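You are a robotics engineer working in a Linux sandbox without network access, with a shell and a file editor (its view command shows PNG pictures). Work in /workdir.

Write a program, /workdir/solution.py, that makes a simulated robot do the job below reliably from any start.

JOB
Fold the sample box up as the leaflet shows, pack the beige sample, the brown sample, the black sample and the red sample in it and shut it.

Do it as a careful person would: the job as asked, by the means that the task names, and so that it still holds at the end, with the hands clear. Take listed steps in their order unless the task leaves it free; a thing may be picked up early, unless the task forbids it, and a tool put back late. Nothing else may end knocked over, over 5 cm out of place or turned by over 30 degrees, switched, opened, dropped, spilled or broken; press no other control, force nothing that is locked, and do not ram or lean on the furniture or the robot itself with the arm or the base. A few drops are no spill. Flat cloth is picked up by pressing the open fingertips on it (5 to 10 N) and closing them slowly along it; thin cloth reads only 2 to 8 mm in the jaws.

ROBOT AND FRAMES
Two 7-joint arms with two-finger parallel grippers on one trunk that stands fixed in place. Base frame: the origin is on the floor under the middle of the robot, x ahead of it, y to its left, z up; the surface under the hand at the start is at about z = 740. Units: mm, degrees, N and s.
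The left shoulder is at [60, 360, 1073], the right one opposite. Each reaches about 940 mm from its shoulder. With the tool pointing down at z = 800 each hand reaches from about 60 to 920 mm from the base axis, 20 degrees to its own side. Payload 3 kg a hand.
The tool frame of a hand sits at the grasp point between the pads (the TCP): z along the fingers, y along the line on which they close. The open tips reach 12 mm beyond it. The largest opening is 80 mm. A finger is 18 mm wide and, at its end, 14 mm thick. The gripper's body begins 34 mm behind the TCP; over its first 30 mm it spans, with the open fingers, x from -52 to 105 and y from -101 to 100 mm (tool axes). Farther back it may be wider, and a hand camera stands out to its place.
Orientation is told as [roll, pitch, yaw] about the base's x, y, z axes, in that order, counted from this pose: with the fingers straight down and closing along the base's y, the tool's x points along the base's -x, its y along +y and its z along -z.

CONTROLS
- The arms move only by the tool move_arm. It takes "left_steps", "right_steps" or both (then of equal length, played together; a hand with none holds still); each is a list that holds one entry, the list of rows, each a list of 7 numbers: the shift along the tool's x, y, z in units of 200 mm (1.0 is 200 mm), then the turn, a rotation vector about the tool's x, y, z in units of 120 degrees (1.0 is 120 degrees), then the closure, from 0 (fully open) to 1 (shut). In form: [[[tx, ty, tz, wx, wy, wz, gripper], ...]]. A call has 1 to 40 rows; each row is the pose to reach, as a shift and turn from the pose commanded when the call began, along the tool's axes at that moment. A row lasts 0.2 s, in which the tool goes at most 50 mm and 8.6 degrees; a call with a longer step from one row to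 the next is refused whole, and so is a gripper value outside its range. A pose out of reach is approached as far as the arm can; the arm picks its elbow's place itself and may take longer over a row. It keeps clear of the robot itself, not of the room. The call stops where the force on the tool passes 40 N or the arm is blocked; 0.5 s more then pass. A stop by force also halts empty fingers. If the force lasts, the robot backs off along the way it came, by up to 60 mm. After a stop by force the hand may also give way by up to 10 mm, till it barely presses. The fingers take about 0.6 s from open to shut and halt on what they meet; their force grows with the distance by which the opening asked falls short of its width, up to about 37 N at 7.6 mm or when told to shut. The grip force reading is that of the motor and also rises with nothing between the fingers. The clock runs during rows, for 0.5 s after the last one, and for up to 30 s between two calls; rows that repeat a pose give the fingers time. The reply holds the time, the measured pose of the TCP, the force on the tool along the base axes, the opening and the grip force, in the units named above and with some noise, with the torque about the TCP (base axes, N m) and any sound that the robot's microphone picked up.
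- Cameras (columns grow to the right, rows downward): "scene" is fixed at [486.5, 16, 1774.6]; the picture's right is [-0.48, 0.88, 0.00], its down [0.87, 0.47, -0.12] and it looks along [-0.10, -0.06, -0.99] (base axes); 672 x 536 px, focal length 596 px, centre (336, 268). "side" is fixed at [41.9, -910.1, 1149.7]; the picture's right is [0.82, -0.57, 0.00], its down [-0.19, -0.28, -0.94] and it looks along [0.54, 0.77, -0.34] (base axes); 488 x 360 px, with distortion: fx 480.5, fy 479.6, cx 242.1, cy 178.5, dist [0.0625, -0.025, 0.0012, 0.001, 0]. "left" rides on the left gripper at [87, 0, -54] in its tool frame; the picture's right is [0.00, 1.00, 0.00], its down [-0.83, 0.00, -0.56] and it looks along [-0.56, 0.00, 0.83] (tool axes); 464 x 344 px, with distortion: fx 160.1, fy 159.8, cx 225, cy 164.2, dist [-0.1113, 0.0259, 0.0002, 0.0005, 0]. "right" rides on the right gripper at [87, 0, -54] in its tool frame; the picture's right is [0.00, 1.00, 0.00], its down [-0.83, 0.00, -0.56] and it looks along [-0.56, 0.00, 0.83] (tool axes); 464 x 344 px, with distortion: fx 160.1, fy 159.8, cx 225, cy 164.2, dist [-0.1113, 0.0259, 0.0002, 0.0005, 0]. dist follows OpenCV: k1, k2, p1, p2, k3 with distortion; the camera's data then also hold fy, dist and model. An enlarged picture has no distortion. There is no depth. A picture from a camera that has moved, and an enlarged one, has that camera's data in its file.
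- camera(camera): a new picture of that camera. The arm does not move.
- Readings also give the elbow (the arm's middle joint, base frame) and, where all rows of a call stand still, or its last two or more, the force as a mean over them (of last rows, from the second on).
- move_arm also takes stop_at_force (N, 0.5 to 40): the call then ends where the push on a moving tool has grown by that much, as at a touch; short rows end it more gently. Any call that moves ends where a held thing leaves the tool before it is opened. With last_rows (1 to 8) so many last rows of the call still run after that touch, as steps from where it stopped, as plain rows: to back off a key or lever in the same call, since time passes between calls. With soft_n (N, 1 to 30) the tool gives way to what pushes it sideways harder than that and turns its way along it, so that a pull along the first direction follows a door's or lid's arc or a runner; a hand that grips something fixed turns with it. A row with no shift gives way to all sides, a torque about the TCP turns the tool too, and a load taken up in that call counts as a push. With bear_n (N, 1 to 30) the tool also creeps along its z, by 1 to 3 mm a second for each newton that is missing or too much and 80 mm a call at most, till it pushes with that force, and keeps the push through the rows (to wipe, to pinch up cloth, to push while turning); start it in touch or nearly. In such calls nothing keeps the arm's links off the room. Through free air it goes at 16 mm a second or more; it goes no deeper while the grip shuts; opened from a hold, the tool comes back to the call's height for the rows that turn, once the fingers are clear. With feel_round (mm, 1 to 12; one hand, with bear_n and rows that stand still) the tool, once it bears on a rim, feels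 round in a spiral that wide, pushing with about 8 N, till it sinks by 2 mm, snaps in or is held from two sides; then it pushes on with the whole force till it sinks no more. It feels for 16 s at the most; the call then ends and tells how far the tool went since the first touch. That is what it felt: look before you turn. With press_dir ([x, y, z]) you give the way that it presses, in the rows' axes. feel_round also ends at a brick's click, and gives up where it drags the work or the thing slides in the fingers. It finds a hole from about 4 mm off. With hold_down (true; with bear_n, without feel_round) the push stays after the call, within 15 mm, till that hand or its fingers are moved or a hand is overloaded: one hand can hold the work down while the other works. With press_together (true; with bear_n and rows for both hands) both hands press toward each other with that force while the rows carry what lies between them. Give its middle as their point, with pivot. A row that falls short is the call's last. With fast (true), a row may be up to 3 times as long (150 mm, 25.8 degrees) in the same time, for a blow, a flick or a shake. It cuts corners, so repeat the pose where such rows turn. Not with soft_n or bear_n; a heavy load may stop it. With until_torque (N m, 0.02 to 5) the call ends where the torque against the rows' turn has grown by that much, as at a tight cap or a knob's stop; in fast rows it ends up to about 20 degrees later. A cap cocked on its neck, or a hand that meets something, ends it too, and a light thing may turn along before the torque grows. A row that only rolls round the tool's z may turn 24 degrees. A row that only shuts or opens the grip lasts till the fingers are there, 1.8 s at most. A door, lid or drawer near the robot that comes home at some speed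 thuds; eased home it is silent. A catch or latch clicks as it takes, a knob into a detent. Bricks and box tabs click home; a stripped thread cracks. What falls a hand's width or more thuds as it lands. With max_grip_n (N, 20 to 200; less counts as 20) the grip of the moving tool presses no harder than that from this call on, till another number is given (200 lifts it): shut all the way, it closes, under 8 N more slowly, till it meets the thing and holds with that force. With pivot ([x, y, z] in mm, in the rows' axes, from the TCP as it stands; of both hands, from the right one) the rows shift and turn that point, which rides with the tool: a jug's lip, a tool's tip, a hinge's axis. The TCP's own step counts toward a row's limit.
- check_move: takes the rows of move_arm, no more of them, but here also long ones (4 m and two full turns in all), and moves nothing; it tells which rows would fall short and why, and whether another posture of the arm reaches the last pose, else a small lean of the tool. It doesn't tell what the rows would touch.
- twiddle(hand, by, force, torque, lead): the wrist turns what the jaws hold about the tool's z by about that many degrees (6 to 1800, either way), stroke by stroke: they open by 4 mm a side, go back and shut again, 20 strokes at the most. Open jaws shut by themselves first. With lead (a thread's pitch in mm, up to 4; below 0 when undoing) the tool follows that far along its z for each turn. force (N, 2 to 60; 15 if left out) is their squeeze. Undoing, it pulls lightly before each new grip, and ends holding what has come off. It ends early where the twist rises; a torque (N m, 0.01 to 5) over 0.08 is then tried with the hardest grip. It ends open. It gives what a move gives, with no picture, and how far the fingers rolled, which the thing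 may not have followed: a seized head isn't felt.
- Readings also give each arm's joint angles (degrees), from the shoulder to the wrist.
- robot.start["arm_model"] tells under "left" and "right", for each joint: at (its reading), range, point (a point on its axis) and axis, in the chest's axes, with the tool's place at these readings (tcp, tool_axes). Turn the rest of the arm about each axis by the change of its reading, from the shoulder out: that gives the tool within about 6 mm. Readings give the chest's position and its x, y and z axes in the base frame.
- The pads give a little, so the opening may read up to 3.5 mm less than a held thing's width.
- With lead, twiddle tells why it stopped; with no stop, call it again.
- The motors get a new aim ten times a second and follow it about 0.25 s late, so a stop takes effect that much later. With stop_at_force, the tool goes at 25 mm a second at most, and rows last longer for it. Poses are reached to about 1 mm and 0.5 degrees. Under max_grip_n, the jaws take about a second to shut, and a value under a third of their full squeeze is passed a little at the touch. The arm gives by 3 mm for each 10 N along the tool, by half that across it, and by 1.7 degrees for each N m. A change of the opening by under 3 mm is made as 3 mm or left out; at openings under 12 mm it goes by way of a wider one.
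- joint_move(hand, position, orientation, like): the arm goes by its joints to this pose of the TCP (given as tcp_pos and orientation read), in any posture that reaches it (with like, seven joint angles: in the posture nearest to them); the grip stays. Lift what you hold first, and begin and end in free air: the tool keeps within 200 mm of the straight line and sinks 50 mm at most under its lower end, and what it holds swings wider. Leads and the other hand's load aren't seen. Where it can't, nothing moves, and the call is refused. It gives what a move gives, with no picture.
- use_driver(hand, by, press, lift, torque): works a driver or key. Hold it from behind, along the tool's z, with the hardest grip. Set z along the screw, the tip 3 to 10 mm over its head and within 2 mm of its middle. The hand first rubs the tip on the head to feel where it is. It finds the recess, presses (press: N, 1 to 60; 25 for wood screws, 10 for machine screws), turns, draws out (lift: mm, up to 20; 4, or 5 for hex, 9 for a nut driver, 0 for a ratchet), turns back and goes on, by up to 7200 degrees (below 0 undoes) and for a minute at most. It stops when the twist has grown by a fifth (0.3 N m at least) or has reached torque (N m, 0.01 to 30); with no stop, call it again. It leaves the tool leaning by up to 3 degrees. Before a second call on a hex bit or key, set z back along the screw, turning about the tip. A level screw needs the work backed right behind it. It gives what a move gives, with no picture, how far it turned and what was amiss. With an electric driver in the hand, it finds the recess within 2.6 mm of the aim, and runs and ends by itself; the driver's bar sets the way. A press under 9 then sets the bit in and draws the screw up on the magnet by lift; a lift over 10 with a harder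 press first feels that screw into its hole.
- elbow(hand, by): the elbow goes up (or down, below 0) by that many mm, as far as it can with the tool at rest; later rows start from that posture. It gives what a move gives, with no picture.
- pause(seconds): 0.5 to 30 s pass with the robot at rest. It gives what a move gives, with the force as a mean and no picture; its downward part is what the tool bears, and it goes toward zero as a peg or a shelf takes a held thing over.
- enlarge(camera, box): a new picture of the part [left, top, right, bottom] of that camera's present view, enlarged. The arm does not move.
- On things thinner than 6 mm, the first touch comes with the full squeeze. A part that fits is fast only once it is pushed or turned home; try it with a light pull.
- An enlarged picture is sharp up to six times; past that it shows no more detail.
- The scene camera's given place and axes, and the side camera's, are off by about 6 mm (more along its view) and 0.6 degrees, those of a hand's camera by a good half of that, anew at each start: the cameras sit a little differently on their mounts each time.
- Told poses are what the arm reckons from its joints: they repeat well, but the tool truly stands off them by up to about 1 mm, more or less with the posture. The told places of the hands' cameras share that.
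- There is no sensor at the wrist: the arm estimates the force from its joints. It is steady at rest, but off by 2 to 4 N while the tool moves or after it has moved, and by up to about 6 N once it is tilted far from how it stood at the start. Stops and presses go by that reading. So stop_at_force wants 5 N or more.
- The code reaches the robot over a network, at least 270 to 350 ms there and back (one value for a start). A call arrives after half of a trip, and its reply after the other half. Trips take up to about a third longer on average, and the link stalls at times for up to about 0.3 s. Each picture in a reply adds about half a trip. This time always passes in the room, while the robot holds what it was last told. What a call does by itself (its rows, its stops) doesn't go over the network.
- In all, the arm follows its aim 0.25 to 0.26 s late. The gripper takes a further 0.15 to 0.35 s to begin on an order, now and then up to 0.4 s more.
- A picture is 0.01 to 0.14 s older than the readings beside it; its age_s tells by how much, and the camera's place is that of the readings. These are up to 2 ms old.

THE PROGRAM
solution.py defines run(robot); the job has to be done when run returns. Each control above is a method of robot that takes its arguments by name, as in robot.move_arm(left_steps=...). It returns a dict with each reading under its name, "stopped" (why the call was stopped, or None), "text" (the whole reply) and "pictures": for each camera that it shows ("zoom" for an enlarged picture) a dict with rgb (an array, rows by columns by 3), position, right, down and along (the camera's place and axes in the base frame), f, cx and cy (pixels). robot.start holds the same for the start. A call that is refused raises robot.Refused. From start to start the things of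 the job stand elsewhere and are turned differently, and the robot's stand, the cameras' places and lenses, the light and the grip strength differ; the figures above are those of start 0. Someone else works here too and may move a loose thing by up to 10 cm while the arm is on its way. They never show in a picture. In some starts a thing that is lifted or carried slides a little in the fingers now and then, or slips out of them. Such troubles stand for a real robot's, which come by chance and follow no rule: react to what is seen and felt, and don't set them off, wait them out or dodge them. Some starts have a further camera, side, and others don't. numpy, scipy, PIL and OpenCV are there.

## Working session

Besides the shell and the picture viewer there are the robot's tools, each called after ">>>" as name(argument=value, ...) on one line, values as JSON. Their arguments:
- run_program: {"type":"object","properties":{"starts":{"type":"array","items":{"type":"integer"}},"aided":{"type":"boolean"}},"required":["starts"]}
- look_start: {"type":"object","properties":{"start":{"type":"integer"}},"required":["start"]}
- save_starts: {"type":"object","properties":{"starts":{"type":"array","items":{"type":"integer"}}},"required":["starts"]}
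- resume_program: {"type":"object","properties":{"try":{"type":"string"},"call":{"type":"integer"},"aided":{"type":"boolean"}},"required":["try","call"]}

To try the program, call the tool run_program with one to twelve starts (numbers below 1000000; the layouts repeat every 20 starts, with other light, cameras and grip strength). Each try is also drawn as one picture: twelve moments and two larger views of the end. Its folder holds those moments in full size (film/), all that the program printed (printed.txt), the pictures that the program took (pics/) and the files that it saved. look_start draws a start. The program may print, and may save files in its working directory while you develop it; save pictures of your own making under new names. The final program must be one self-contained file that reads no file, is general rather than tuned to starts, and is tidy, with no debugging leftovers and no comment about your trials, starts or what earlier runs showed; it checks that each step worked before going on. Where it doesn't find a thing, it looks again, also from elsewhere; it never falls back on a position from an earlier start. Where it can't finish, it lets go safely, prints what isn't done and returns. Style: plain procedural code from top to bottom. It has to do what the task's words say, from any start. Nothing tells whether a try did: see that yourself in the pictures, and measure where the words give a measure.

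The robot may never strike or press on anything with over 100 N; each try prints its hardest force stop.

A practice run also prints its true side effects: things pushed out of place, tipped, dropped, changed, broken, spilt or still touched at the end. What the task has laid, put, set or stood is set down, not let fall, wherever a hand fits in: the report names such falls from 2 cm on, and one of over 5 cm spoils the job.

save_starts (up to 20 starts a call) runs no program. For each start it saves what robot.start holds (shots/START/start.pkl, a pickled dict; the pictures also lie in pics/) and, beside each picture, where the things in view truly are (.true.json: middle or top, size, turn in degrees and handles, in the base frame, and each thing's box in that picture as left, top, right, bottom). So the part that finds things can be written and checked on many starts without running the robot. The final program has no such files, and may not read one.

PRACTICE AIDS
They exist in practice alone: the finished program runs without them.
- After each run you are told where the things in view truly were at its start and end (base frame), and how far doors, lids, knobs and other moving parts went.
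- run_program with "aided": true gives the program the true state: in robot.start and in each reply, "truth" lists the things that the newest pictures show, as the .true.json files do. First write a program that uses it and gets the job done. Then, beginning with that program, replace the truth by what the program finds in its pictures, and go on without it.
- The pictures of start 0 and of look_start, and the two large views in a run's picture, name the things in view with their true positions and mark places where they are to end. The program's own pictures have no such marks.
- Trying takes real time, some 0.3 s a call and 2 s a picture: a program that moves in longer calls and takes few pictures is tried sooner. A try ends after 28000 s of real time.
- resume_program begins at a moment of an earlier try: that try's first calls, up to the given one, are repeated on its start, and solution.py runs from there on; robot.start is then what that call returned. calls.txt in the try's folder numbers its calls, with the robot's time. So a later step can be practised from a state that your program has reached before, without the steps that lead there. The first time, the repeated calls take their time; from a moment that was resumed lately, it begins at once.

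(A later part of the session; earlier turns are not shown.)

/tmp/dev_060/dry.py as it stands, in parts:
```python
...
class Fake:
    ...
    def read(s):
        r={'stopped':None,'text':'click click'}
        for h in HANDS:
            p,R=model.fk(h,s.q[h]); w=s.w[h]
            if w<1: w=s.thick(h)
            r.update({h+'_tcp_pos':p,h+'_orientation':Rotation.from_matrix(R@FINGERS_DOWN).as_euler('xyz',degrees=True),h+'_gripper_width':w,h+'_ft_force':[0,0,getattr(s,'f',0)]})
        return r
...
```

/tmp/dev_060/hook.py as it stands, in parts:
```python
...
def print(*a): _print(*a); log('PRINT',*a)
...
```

View /workdir/runs/060_start105/film.png

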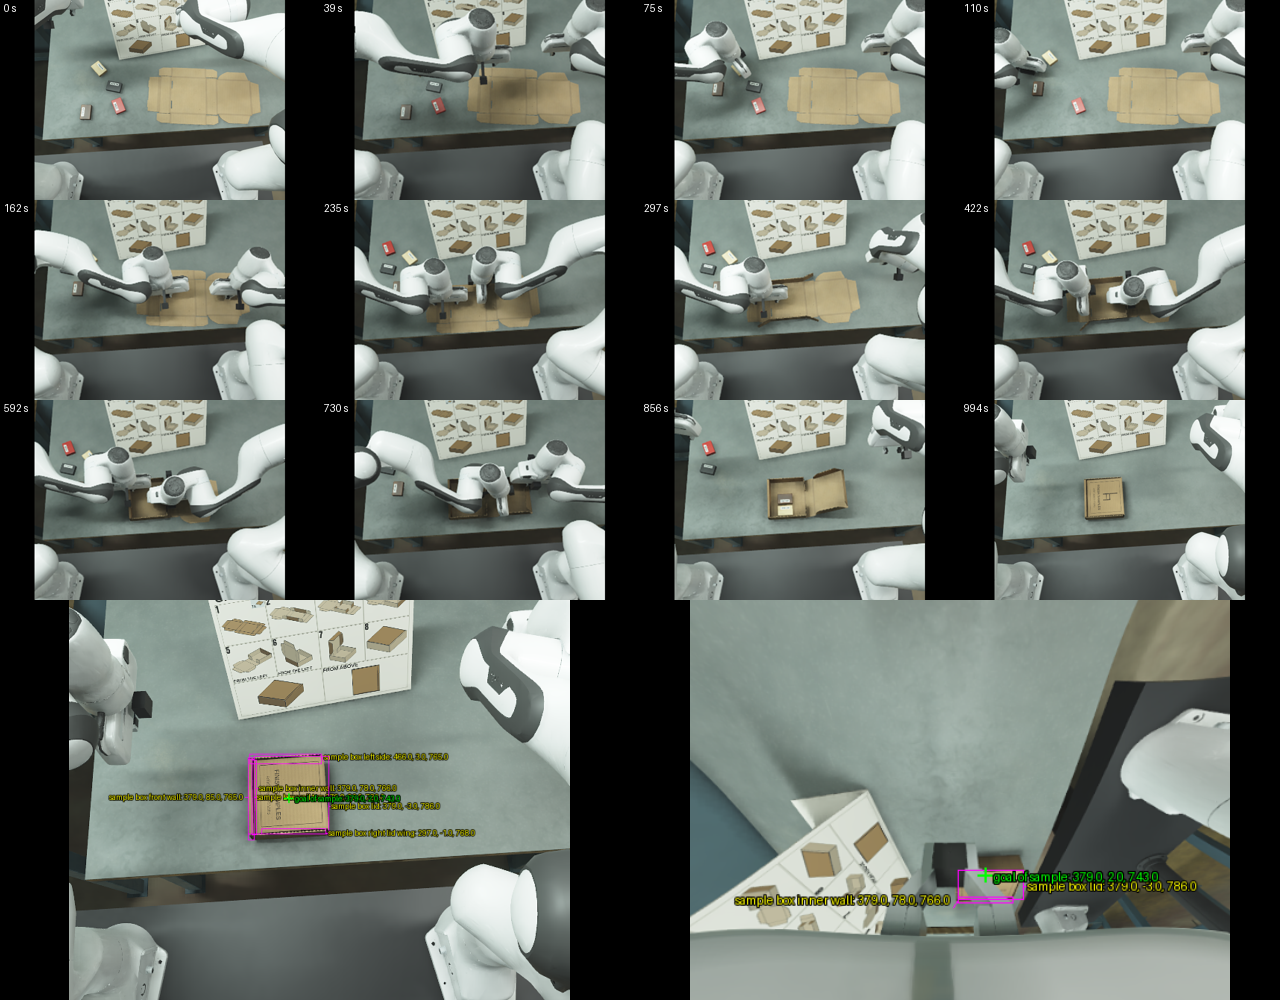

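```bash
cd /workdir; sed -n 150,176p runs/060_start105/calls.txt | tr '\n' ';'; echo; sed -n 226,285p runs/060_start105/calls.txt | tr '\n' ';'; python3 - <<'E'
import cv2,json,numpy as np
ims=[]
for n in ('166_right','187_left','194_right','248_left','257_left','258_left','277_left','296_left','306_left'):
    p=f'runs/060_start105/pics/{n}'; im=cv2.imread(p+'.png')
    cv2.putText(im,str(n),(5,20),0,0.7,(0,0,255),2); ims.append(im)
cv2.imwrite('/tmp/v.png',np.vstack([np.hstack(ims[i:i+3]) for i in (0,3,6)]))
E
echo; awk '/==== stage 2/,/==== stage 3/' runs/059_start25/log.txt | grep -E "fold_ear" | tail -12 | cut -c1-170
```

```text
150 286.9 s move_arm;151 289.3 s move_arm;152 291.0 s joint_move;153 291.3 s camera;154 293.5 s move_arm;155 295.3 s move_arm;156 296.9 s move_arm;157 298.5 s move_arm;158 302.6 s joint_move;159 302.9 s camera;160 308.4 s joint_move;161 310.4 s move_arm;162 312.2 s move_arm;163 313.7 s move_arm;164 315.2 s move_arm;165 319.1 s move_arm;166 321.2 s move_arm;167 323.4 s move_arm;168 325.5 s move_arm;169 328.9 s move_arm;170 337.7 s pause;171 340.7 s move_arm;172 345.9 s joint_move;173 346.3 s camera;174 346.8 s camera;175 353.8 s joint_move;176 355.4 s move_arm;
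226 456.7 s move_arm;227 458.3 s move_arm;228 459.9 s move_arm;229 466.2 s joint_move;230 466.5 s camera;231 472.4 s joint_move;232 474.4 s move_arm;233 476.0 s move_arm;234 477.8 s move_arm;235 480.4 s move_arm;236 482.4 s move_arm;237 485.4 s move_arm;238 487.9 s joint_move;239 488.3 s camera;240 490.4 s move_arm;241 492.2 s move_arm;242 493.8 s move_arm;243 495.4 s move_arm;244 501.2 s joint_move;245 501.5 s camera;246 507.6 s joint_move;247 509.8 s move_arm;248 511.2 s move_arm;249 515.2 s move_arm;250 518.6 s move_arm;251 521.1 s move_arm;252 524.2 s joint_move;253 524.6 s camera;254 525.1 s camera;255 527.3 s move_arm;256 529.3 s move_arm;257 531.1 s move_arm;258 533.1 s move_arm;259 535.3 s move_arm;260 537.1 s move_arm;261 540.0 s joint_move;262 541.7 s move_arm;263 542.0 s camera;264 544.3 s move_arm;265 546.7 s move_arm;266 551.5 s move_arm;267 554.3 s move_arm;268 562.1 s move_arm;269 565.1 s move_arm;270 566.9 s move_arm;271 567.2 s camera;272 570.4 s move_arm;273 573.6 s move_arm;274 575.6 s move_arm;275 578.0 s move_arm;276 580.5 s move_arm;277 582.1 s move_arm;278 583.5 s move_arm;279 585.1 s move_arm;280 587.5 s move_arm;281 589.1 s move_arm;282 590.6 s move_arm;283 592.2 s move_arm;284 593.8 s move_arm;285 595.0 s move_arm;
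[177] fold_ear:1055 358.2 L[20.4 88.4 22.2] F[3 1 0] w46.0 rF[1 -1 27] | sF=82 efF=91 
[178] fold_ear:1057 361.7 L[38.3 55.5 22.1] F[0 -1 -1] w46.0 rF[1 -2 27] | sF=78 efF=156 
[179] fold_ear:1058 364.3 L[20.1 86.9 100.4] F[1 -1 -1] w46.0 rF[1 -2 27] | efF=84 
REFUSED joint_move fold_ear it found no way there; nothing moved
REFUSED joint_move fold_ear it found no way there; nothing moved
[183] fold_ear:1051 joint 372.8 L[-91.5 122.9 100.1] F[3 1 0] w46.0 q[82 -10 -44 172 -44 10 -8] rF[1 -1 28] | 
[184] fold_ear:1051 374.2 L[-91.7 121.9 100.1] F[3 1 0] w80.2 rF[1 -2 27] | 
[185] fold_ear:1052 376.3 L[-91.7 121.7 12.9] F[1 1 0] w80.2 rF[1 -1 27] | 
[186] fold_ear:1053 377.8 L[-91.9 121.8 13. ] F[1 1 0] w46.0 rF[1 -2 27] | efN=-26 
[187] fold_ear:1055 381.9 L[-21. 88.8 21.8] F[1 2 -1] w46.0 rF[1 -2 28] | efN=91 
[188] fold_ear:1057 385.4 L[-38.9 55.6 21.7] F[2 1 0] w46.0 rF[1 -1 27] | sN=78 efN=159 
[189] fold_ear:1058 387.8 L[-19.5 86.3 100.1] F[2 0 -1] w46.0 rF[1 -2 29] | efN=86 
```

View /tmp/v.png

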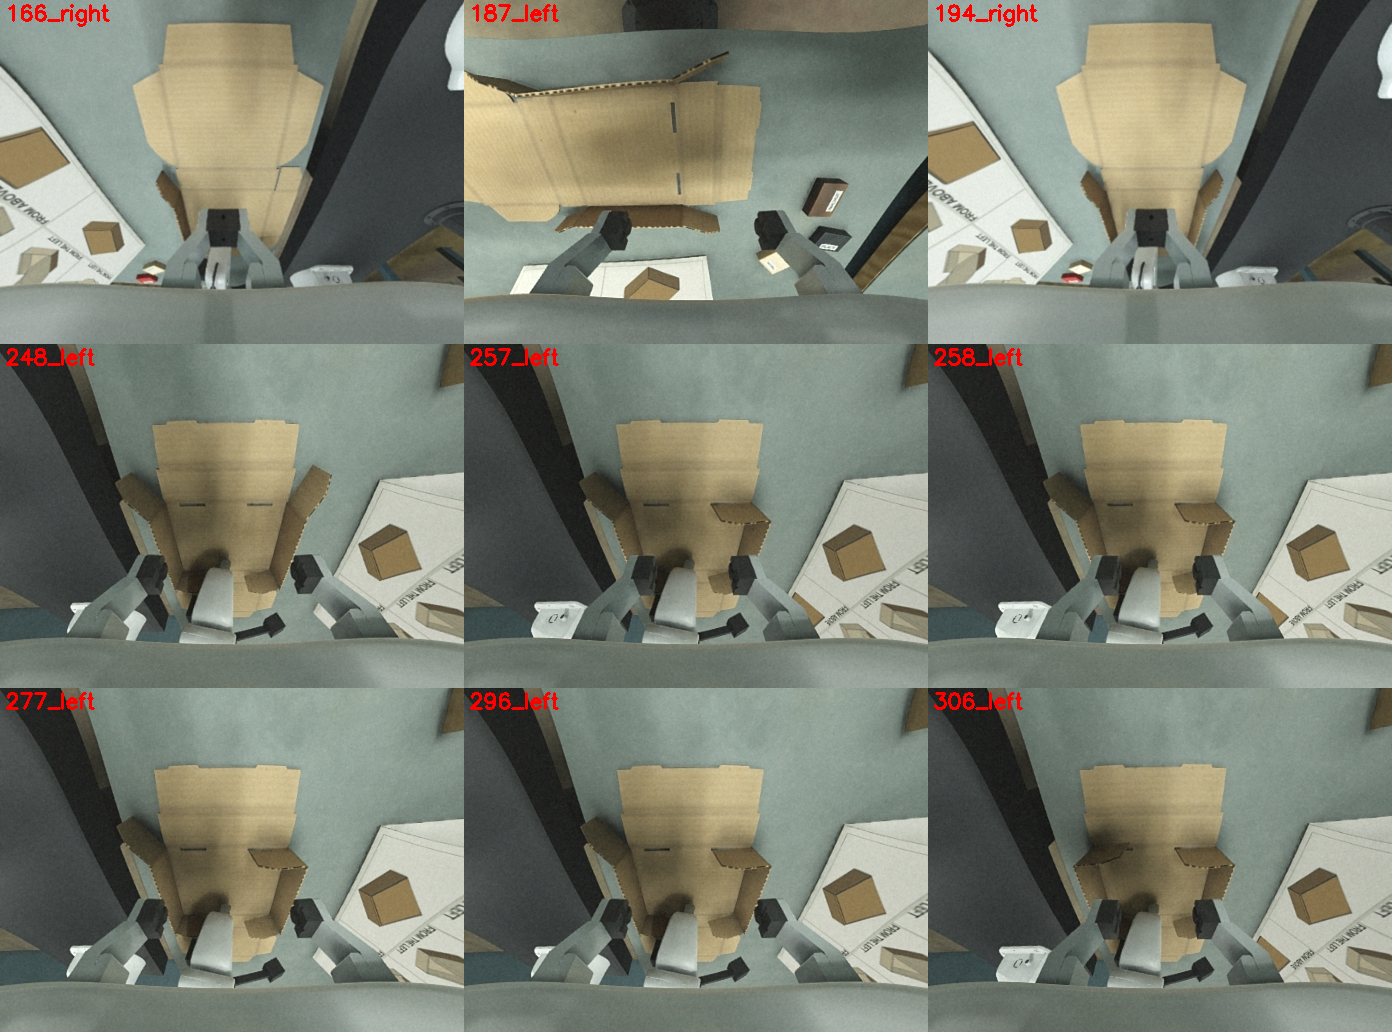

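```bash
cd /workdir; cat dev/dry.py; sed -n 1,60p dev/model.py
```

```text
# kinematic dry run of the job with a fake robot
import sys; sys.path.insert(0,'/workdir/dev')
import kin,model,traceback
src=''.join(open(f'/workdir/dev/{n}.py').read() for n in ('p0_head','p1_motion','p2_vision','p2b_things','p3_job'))
exec(compile(src,'main','exec'))
np.set_printoptions(precision=0,suppress=True,linewidth=200)
class Refused(Exception): pass
class Fake:
    Refused=Refused
    def __init__(s):
        s.q={'left':np.array([20.6,-1.5,5.7,133.4,.2,48,26.3]),'right':np.array([5,5.8,1.1,116.7,-.1,57.4,6.2])}; s.w={h:80. for h in HANDS}; s.worst={}; s.start=s.read(); s.t=0; s.held=None
    def read(s):
        r={'stopped':None,'text':'click click'}
        for h in HANDS:
            p,R=model.fk(h,s.q[h]); w=s.w[h]
            if w<1: w=s.thick(h)
            r.update({h+'_tcp_pos':p,h+'_orientation':Rotation.from_matrix(R@FINGERS_DOWN).as_euler('xyz',degrees=True),h+'_gripper_width':w,h+'_ft_force':[0,0,getattr(s,'f',0)]})
        return r
    def thick(s,h):
        n=[f.name for f in traceback.extract_stack()]
        return 9 if 'lock_front_wall' in n and S.aim[h][0][2]<790 else 9 if 'raise_back_wall' in n else 65 if 'pack' in n else 0
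    def note(s,err=0,hs=HANDS):
        st=[f for f in traceback.extract_stack() if f.filename=='main' and f.name not in('move','play','move_both','feel','settle','set_opening','swing','wait','<lambda>','lower','carry','press_down','touch_table')][-1]
        c=model.clearance(s.q['left'],s.q['right'],s.w['left'],s.w['right']); k=(st.name,st.lineno); W=s.worst.setdefault(k,{})
        def keep(n,v,x):
            if n not in W or v<W[n][0]: W[n]=(v,x)
        keep('gap',c[0],c[1]); keep('err',-err,'')
        for h in hs:
            keep('lim',kin.margin(s.q[h][None])[0],(h[0],s.q[h].round())); keep('q6',abs(s.q[h][5]),h[0])
            Sp=model.spheres(h,s.q[h]); Sp=Sp[Sp[:,4]>2]; keep('trunk',(np.hypot(Sp[:,0],np.maximum(np.abs(Sp[:,1])-100,0))-Sp[:,3]-130).min(),h[0])
    def move_arm(s,**kw):
        hs=[h for h in HANDS if h+'_steps' in kw]; base={h:S.aim[h] for h in hs}; s.f=0
        for i in range(len(kw[hs[0]+'_steps'][0])):
            err=0
            for h in hs:
                row=np.array(kw[h+'_steps'][0][i]); p=base[h][0]+base[h][1]@row[:3]*200; R=base[h][1]@turn(row[3:6],120)
                q,e=kin.ik(h,p,R,s.q[h][None],it=8); s.q[h]=q[0]; s.w[h]=80*(1-row[6]); err=max(err,e[0])
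            if i%2==0 or i==len(kw[hs[0]+'_steps'][0])-1: s.note(err,hs)
            s.t+=.2
        s.t+=.9; return s.read()
    def joint_move(s,hand,position,orientation,like):
        R=Rotation.from_euler('xyz',orientation,degrees=True).as_matrix()@FINGERS_DOWN
        Q,e=kin.postures(hand,np.array(position),R,np.arange(-60,91,3.)); Q2,e2=kin.ik(hand,np.array(position),R,np.array([like]),it=60); Q=np.vstack([Q,Q2]); e=np.r_[e,e2]
        d=np.linalg.norm(Q-like,axis=1)+1000*np.maximum(e-1,0); i=d.argmin(); s.q[hand]=Q[i]; s.note(e[i],[hand]); s.t+=2.5; return s.read()
    def pause(s,seconds): s.f=10; s.t+=seconds; return s.read()
def locate(hand): return None
def look(hand): return None
_n=[0]
def still_out(v,name,*a):
    if a: _n[0]+=1; return _n[0]%2==1
    return False
def likeliest_bend(v,n,a): return 41 if n=='back wall' else 92
def see_samples(*a): return set(COLOURS)
def look_for_samples(*a): pass
def report(F,tag):
    for k,W in F.worst.items():
        o=[f'{n}={W[n][0]:.0f} {W[n][1]}' for n,lim in (('gap',6),('err',-2),('lim',3),('q6',8)) if W[n][0]<lim]
        if o: print(tag,k,*o)
def job(x,first=1,last=7,y=None,yaw=0):
    y=np.interp(x,(360,410),(0,WORK_Y)) if y is None else y
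    F=Fake(); begin(F); S.box=np.array([x,y,yaw],float); S.work=S.box.copy(); S.to_leaflet=S.to_edge=np.full(MAP.shape[:2],500.)
    S.samples={c:np.array(p,float) for c,p in zip(COLOURS,((480,280,10),(600,290,50),(700,300,100),(550,390,140)))}
    for n,step in STEPS[first:last+1]:
        try: step()
        except (GiveUp,Hitch) as e: print('gave up',e)
    report(F,x); return F
if __name__=='__main__':
    for x in map(int,sys.argv[1:]): print(job(x).t)
import numpy as np
from scipy.spatial.transform import Rotation as Rot
# Franka chain in the right arm's convention; the left arm is its mirror image
RANGE=np.array([[-164,164],[-99,99],[-164,164],[6,174],[-164,164],[-33,179],[-209,119.]])
DH=[(0,0,0),(0,0,-90),(0,316,90),(82.5,0,90),(-82.5,384,-90),(0,0,90),(88,0,90)]
M=np.diag([1,-1,1.])
def frames(q):
    f=np.radians([q[0],q[1],q[2],-q[3],q[4],180-q[5],q[6]+45])
    T=np.eye(4); T[:3,3]=[60,-360,1073]; out=[]
    for (a,d,al),t in zip(DH,f):
        ca,sa,c,s=np.cos(np.radians(al)),np.sin(np.radians(al)),np.cos(t),np.sin(t)
        T=T@np.array([[c,-s,0,a],[s*ca,c*ca,-sa,-d*sa],[s*sa,c*sa,ca,d*ca],[0,0,0,1]]); out.append(T)
    E=np.eye(4); E[:3,:3]=Rot.from_euler('z',135,degrees=True).as_matrix(); E[2,3]=207
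    out.append(T@E); return out
SG=np.array([1,1,1,-1,1,-1,1])
def fk(h,q):
    T=frames(q)[-1]; p,R=T[:3,3],T[:3,:3]
    return (p,R) if h=='right' else (M@p,M@R@M)
def ik(h,p,R,q,bias=0.15,it=40,rest=None):
    if h=='left': p,R=M@p,M@R@M
    q=np.array(q,float)
    for k in range(it):
        F=frames(q); T=F[-1]
        e=np.r_[(p-T[:3,3])/300,Rot.from_matrix(R@T[:3,:3].T).as_rotvec()]
        J=np.array([np.r_[np.cross(f[:3,2],T[:3,3]-f[:3,3])/300,f[:3,2]]*s for f,s in zip(F[:7],SG)]).T
        Ji=J.T@np.linalg.inv(J@J.T+1e-4*np.eye(6))
        dq=Ji@e
        if k<3 and bias:
            g=np.zeros(7); g[2]=-np.radians(q[2]-(q[0] if rest is None else rest)*0.4); g[4]=-0.3*np.radians(q[4])
            dq+=(np.eye(7)-Ji@J)@g*bias
        n=np.abs(dq).max()
        if n>0.2: dq*=0.2/n
        q=np.clip(q+np.degrees(dq),RANGE[:,0],RANGE[:,1])
        if k>=3 and np.linalg.norm(e)<3e-4: break
    return q,np.linalg.norm(e[:3])*300,np.degrees(np.linalg.norm(e[3:]))
def cap(a,b,r,n=None):
    a,b=np.array(a,float),np.array(b,float); n=n or max(2,int(np.linalg.norm(b-a)/(0.5*r))+1)
    return [np.r_[a+(b-a)*t,r] for t in np.linspace(0,1,n)]
LINK={0:cap([0,0,-190],[0,0,0],65),1:cap([0,0,-65],[0,0,65],62)+cap([0,0,0],[0,-190,0],60),2:cap([0,0,-120],[0,0,-70],60)+cap([0,0,-70],[82,55,0],58),
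 3:cap([0,0,-55],[0,0,55],58)+cap([0,0,55],[-82,70,0],58)+cap([-82,70,0],[-82,120,0],58),
 4:cap([0,0,-260],[0,20,-200],58)+cap([0,55,-190],[0,95,-60],36)+cap([0,70,0],[0,82,0],52),
 5:cap([0,0,-5],[0,0,10],50)+cap([0,0,8],[88,10,0],48)+cap([88,-15,0],[88,45,0],46),
 6:cap([0,0,60],[0,0,80],45)}
LINK={k:np.array(v) for k,v in LINK.items()}
def handboxes(w):
    B=[([-21,-101,-44],[21,101,-34]),([-28,-103,-80],[28,103,-44]),([-32,-103,-126],[32,103,-80]),([-28,-100,-155],[28,100,-126]),([-52,-16,-92],[-26,16,-53]),([68,-16,-73],[106,16,-34]),([55,-6,-90],[80,6,-62]),([28,-6,-112],[58,6,-80])]
    for s in (1,-1):
        for lo,hi in (([-9,0,-6],[9,14,12]),([-10,7,-14],[10,20,-6]),([-10.5,10,-34],[10.5,26,-14])):
            y=sorted([s*(w/2+lo[1]),s*(w/2+hi[1])]); B.append(([lo[0],y[0],lo[2]],[hi[0],y[1],hi[2]]))
    return np.array(B,float)
_c={}
def handpts(w,step=12):
    k=(round(w/4),step)
    if k not in _c:
        P=[]
        for lo,hi in handboxes(w):
            g=np.stack(np.meshgrid(*[np.linspace(a,b,max(2,int((b-a)/step)+1)) for a,b in zip(lo,hi)]),-1).reshape(-1,3)
            P.append(g[((g==lo)|(g==hi)).any(1)])
        _c[k]=np.vstack(P)
    return _c[k]
```

```bash
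cd /workdir; awk '/==== stage 4/,/==== stage 6/' runs/059_start27/log.txt | cut -c1-175; python3 - <<'E'
import re,glob
for d in sorted(glob.glob('runs/05[789]_start*')):
    t=open(d+'/log.txt').read()
    print(d[5:],re.findall(r'BEND back wall (\S+) true (\S+)',t),end='; ')
E
```

```text
==== stage 4 call 215
[216] withdraw:268 446.1 L[56.1 78.8 112.7] F[-1 1 0] w33.6 rF[-1 -2 28] | sN=90 
[217] withdraw:273 448.3 L[32.1 295.1 129.9] F[-2 0 2] w33.6 rF[-1 -4 29] | 
[218] withdraw:268 449.5 R[-7.4 -102.4 33.5] F[-1 -1 -1] w80.0 | 
[219] withdraw:273 453.2 R[45. -393.6 131. ] F[-2 -1 1] w80.0 | 
[220] hold_down:962 joint 457.2 R[20.2 -267.8 80.4] F[-2 -1 0] w80.0 q[-88 53 74 152 -68 37 -44] | 
[221] hold_down:962 459.2 R[20. -268.1 80.3] F[-2 -1 -1] w0.0 | 
[222] LOC r [432.9 -23.4 -1.1] err [-1. 1. -0.3] hits 139 1.00
[223] hold_down:964 461.5 R[19.7 -268.4 8.9] F[-1 -2 2] w0.0 | 
[224] hold_down:966 463.4 R[19.8 -269. 5.1] F[-5 -6 28] w0.0 | 
[225] press_down:258 465.1 R[19.9 -269. 5.1] F[-5 -6 28] w0.0 | 
[226] press_down:258 466.8 R[19.8 -269. 5.1] F[-3 -3 28] w0.0 | 
[227] inspect:978 joint 469.7 L[-0.2 -109.5 150. ] F[0 2 1] w33.6 q[-13 57 73 113 -62 56 -3] rF[-2 -2 28] | 
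[228] inspect:978 471.2 L[-0.5 -109.5 150.5] F[-1 2 0] w0.0 rF[-3 -3 28] | 
[229] LOC l [433.9 -25.3 -0.9] err [0.2 -1.1 -0.2] hits 109 0.92
[230] crease:1016 joint 473.6 L[-141.3 -215.7 100.1] F[-2 0 0] w0.0 q[10 60 66 108 -68 53 15] rF[-2 -1 28] | 
[231] touch_table:988 475.6 L[-141.7 -216.2 4.3] F[-1 0 2] w0.0 rF[-3 -3 28] | 
[232] touch_table:990 478.1 L[-141.3 -215.8 1.7] F[0 -1 1] w0.0 rF[-3 -3 28] | | 8 (left hand): touch
[233] crease:1021 481.2 L[-123.1 -215.6 24.3] F[-13 6 2] w0.0 rF[1 -3 26] | flap=2 wN=36 box[3.8 1.1 -0.4] 
[234] crease:1023 483.4 L[-138.4 -216.4 4. ] F[-2 1 0] w0.0 rF[1 -3 27] | wN=14 box[3.8 1.1 -0.4] 
[235] crease:1026 485.7 L[-124.9 -216.3 15.6] F[-7 1 -2] w0.0 rF[1 -2 27] | wN=33 box[3.8 1.1 -0.4] 
[236] crease:1028 487.8 L[-104.5 -216.9 31.1] F[-7 3 6] w0.0 rF[1 -3 26] | wN=73 box[4.1 1.1 -0.5] 
[237] crease:1029 490.1 L[-68.3 -217.6 16.4] F[-1 -2 6] w0.0 rF[1 -2 27] | wN=152 box[4.1 1.1 -0.5] 
[238] crease:1030 pause 497.0 lF[-2 -1 5] rF[1 -2 27] | box[4.1 1.1 -0.5] 
[239] crease:1032 499.9 L[-117.2 -216.4 99.5] F[-1 1 -1] w0.0 rF[0 -3 27] | wN=90 box[3.8 1.1 -0.4] 
[240] inspect:978 joint 501.7 L[-0.3 -109.8 150.1] F[-2 0 0] w0.0 q[-11 53 71 113 -59 54 -4] rF[1 -2 26] | box[3.8 1.1 -0.4] 
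[241] LOC l [438.3 -25.7 -1.4] err [0.5 -1.5 -0.1] hits 71 0.89
[242] withdraw:273 505.5 L[22.5 295.8 150.9] F[-1 -1 0] w0.0 rF[1 -2 30] | 
[243] withdraw:268 506.8 R[15.3 -278.8 33.5] F[-2 -1 1] w0.0 | 
[244] withdraw:273 508.8 R[41.5 -389.5 130.8] F[-1 0 1] w0.0 | 
[245] hold_down:962 joint 511.3 L[-0.2 59.2 129.7] F[-1 1 1] w0.0 q[-46 54 78 138 -67 42 -12] | 
[246] LOC l [437.5 -25.6 -1.8] err [0. -1. -0.2] hits 138 0.88
[247] hold_down:964 515.0 L[1.3 -164.3 9.4] F[-2 1 1] w0.0 | 
[248] hold_down:966 517.0 L[0.6 -164.9 5.2] F[-2 5 21] w0.0 | 
[249] press_down:258 518.6 L[0.6 -164.9 5.1] F[-3 8 29] w0.0 | 
[250] press_down:258 520.3 L[0.6 -164.9 5.1] F[-2 1 27] w0.0 | 
[251] inspect:978 joint 521.9 R[39.8 -280. 140.4] F[-2 -1 0] w0.0 q[-93 50 90 150 -61 50 -43] lF[-2 1 28] | 
[252] LOC r [437. -24.2 -1.9] err [-0.4 1.1 -0.4] hits 83 1.00
[253] crease:1016 joint 524.2 R[141.1 -240. 100.7] F[-2 -2 0] w0.0 q[-68 60 76 129 -68 55 -38] lF[-2 2 28] | 
[254] touch_table:988 526.3 R[140.8 -240.1 3.7] F[-2 -2 -1] w0.0 lF[-2 2 27] | 
[255] touch_table:990 528.5 R[140.9 -240.4 1.3] F[-1 -3 0] w0.0 lF[-2 2 28] | | 6 (right hand): touch
[256] crease:1021 531.6 R[121.5 -242.2 25.9] F[9 -4 3] w0.0 lF[-5 1 29] | wF=40 box[1.4 -1.5 -0.8] 
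[257] crease:1023 533.9 R[138.7 -240.1 3.5] F[-3 0 1] w0.0 lF[-5 1 29] | wF=16 box[1.4 -1.5 -0.8] 
[258] crease:1026 536.2 R[123.3 -239.6 16. ] F[5 1 -2] w0.0 lF[-5 2 29] | wF=38 box[1.4 -1.5 -0.8] 
[259] crease:1028 538.2 R[104.2 -239.5 29.8] F[3 -1 1] w0.0 lF[-5 1 29] | wF=74 box[1.4 -1.5 -0.8] 
[260] crease:1029 540.5 R[69.1 -239.5 15. ] F[-1 -1 6] w0.0 lF[-5 1 28] | wF=153 box[1.4 -1.5 -0.8] 
[261] crease:1030 pause 547.4 lF[-5 1 29] rF[-1 0 5] | box[1.7 -1.5 -0.9] 
[262] crease:1032 550.5 R[118.3 -239.2 99.3] F[-2 1 -1] w0.0 lF[-5 1 28] | wF=91 box[1.8 -1.5 -0.9] 
[263] inspect:978 joint 552.2 R[39.4 -279.8 140.2] F[-1 -2 -1] w0.0 q[-93 53 90 150 -63 52 -41] lF[-4 2 29] | box[1.8 -1.5 -0.9] 
[264] LOC r [437.1 -25. -2.9] err [-1.7 0.8 -0.1] hits 43 1.00
[265] LOC r [437.2 -25. -2.9] err [-1.5 0.7 -0.1] hits 43 1.00
[266] crease:1016 joint 556.7 R[50. -341.3 100.6] F[-1 0 0] w0.0 q[-89 44 81 146 -61 52 -136] lF[-4 1 29] | box[1.5 -0.7 0.1] 
[267] touch_table:988 558.8 R[49.5 -340.2 3.8] F[-3 -2 0] w0.0 lF[-5 1 29] | box[1.5 -0.7 0.1] 
[268] touch_table:990 561.2 R[49.4 -340.7 0.7] F[-3 -2 0] w0.0 lF[-4 1 29] | box[1.5 -0.7 0.1] | 8 (right hand): touch
[269] crease:1021 564.4 R[51.6 -321.1 24.6] F[1 -14 4] w0.0 lF[-5 3 29] | flap=42 
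[270] crease:1023 566.7 R[50.4 -338.1 3.3] F[-1 0 0] w0.0 lF[-5 3 29] | flap=18 
[271] crease:1026 568.7 R[50.3 -323.4 15.6] F[-1 -9 1] w0.0 lF[-5 3 29] | flap=39 
[272] crease:1028 570.7 R[50. -302. 29.3] F[-2 -5 2] w0.0 lF[-4 3 29] | flap=79 
[273] crease:1029 573.2 R[50.3 -275.2 20.6] F[-3 -2 5] w0.0 lF[-4 3 29] | flap=133 
[274] crease:1030 pause 578.1 lF[-4 3 29] rF[-2 -2 5] | 
[275] crease:1032 580.8 R[50.7 -317.7 100. ] F[-1 -1 -2] w0.0 lF[-4 3 29] | flap=77 
[276] inspect:978 joint 584.1 R[39.8 -279.7 140.4] F[-2 -1 0] w0.0 q[-94 58 90 150 -67 56 -38] lF[-4 3 29] | 
[277] LOC r [437.2 -25. -2.9] err [-0.5 -0.3 -0.8] hits 0 0.00
==== stage 5 call 277
[278] withdraw:273 586.4 R[52.7 -391.9 140. ] F[-2 0 -2] w0.0 lF[-4 3 29] | 
[279] withdraw:268 587.8 L[2.4 -152.8 29.9] F[0 0 0] w0.0 | box[0.3 2.6 0.5] 
[280] withdraw:273 592.1 L[17.8 292.7 131.2] F[-2 -1 1] w0.0 | box[0.4 2.7 0.5] 
[281] raise_back_wall:1191 joint 597.0 R[9.7 78.5 154.2] F[-2 -2 -2] w0.0 q[30 22 14 114 7 55 42] | box[0.4 2.6 0.5] 
[282] raise_back_wall:1191 598.7 R[9.9 78.4 154.2] F[-2 -2 -2] w40.0 | box[0.4 2.6 0.5] 
[283] LOC r [435.7 -21. -2.7] err [-1.9 1.4 -0.3] hits 97 0.90
[284] raise_back_wall:1193 602.0 R[9.7 78.1 14.2] F[-2 -2 0] w40.0 | box[1.9 -1.4 0.3] 
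[285] raise_back_wall:1194 603.6 R[9.8 78.1 14.2] F[-1 -2 0] w9.3 | box[1.7 0.2 0.1] 
[286] raise_back_wall:1200 607.8 R[10.4 -95. 161.7] F[-4 -3 6] w9.6 | ebF=89 ebN=89 bw=87 box[-2.1 -86. 0.5] 
[287] raise_back_wall:1201 pause 614.6 lF[-2 0 0] rF[-4 -3 7] | box[-2.1 -86. 0.5] 
[288] raise_back_wall:1203 618.5 R[10. 75.5 31.3] F[-3 0 0] w9.3 | ebF=85 ebN=86 in=91 bw=36 
[289] raise_back_wall:1204 620.5 R[9.6 78.8 14.2] F[-2 0 2] w9.3 | 
[290] raise_back_wall:1205 621.9 R[9.7 78.7 14.1] F[-3 0 1] w40.3 | box[1.7 0.2 0.1] 
[291] raise_back_wall:1206 623.2 R[10.9 77.5 70.3] F[-2 -1 0] w40.3 | box[1.7 0.2 0.1] 
[292] withdraw:268 624.5 R[20.5 78.1 108.9] F[-2 -1 0] w40.3 | box[1.7 0.2 0.1] 
[293] withdraw:273 628.2 R[49.2 -398. 228.5] F[-1 0 0] w40.3 | 
[294] raise_back_wall:1208 joint 631.4 L[-0. 40.2 169.9] F[-1 1 0] w0.0 q[-38 44 83 131 -54 57 -14] | box[1.6 0.1 0.1] 
[295] raise_back_wall:1208 633.1 L[-0.2 40.1 169.9] F[-1 0 1] w79.4 | box[1.6 0.1 0.1] 
[296] LOC l [437. -21.6 -2.7] err [-0.3 -0.7 -0. ] hits 130 0.90
BEND back wall 30.0 true 36.7
==== stage 6 call 296
057_start0 [('30.0', '35.9')]; 057_start10 [('30.0', '36.4')]; 057_start11 [('27.0', '36.0')]; 057_start12 [('27.0', '36.6')]; 057_start14 [('27.0', '36.3')]; 057_start16 [('27.0', '36.7')]; 057_start17 [('30.0', '36.6')]; 057_start3 [('30.0', '36.4')]; 057_start5 [('27.0', '36.5')]; 057_start8 [('30.0', '36.6')]; 058_start20 [('33.0', '36.3')]; 058_start21 [('33.0', '36.2')]; 058_start22 [('27.0', '36.3')]; 058_start24 []; 058_start26 [('27.0', '36.3')]; 058_start27 [('30.0', '36.4')]; 058_start28 [('30.0', '36.1')]; 058_start29 [('27.0', '36.6')]; 058_start33 [('30.0', '35.9')]; 058_start35 [('27.0', '36.6')]; 058_start38 [('30.0', '36.3')]; 058_start39 [('33.0', '36.6')]; 059_start21 [('30.0', '36.6')];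 059_start23 [('27.0', '36.5')]; 059_start24 [('30.0', '36.4')]; 059_start25 [('27.0', '36.4')]; 059_start27 [('30.0', '36.7')]; 059_start29 [('27.0', '36.5')]; 059_start30 [('27.0', '36.3')]; 059_start31 [('30.0', '36.4')]; 059_start32 [('30.0', '36.5')]; 059_start34 [('30.0', '36.3')]; 059_start36 [('27.0', '36.5')]; 059_start37 [('30.0', '35.5')]; 
```

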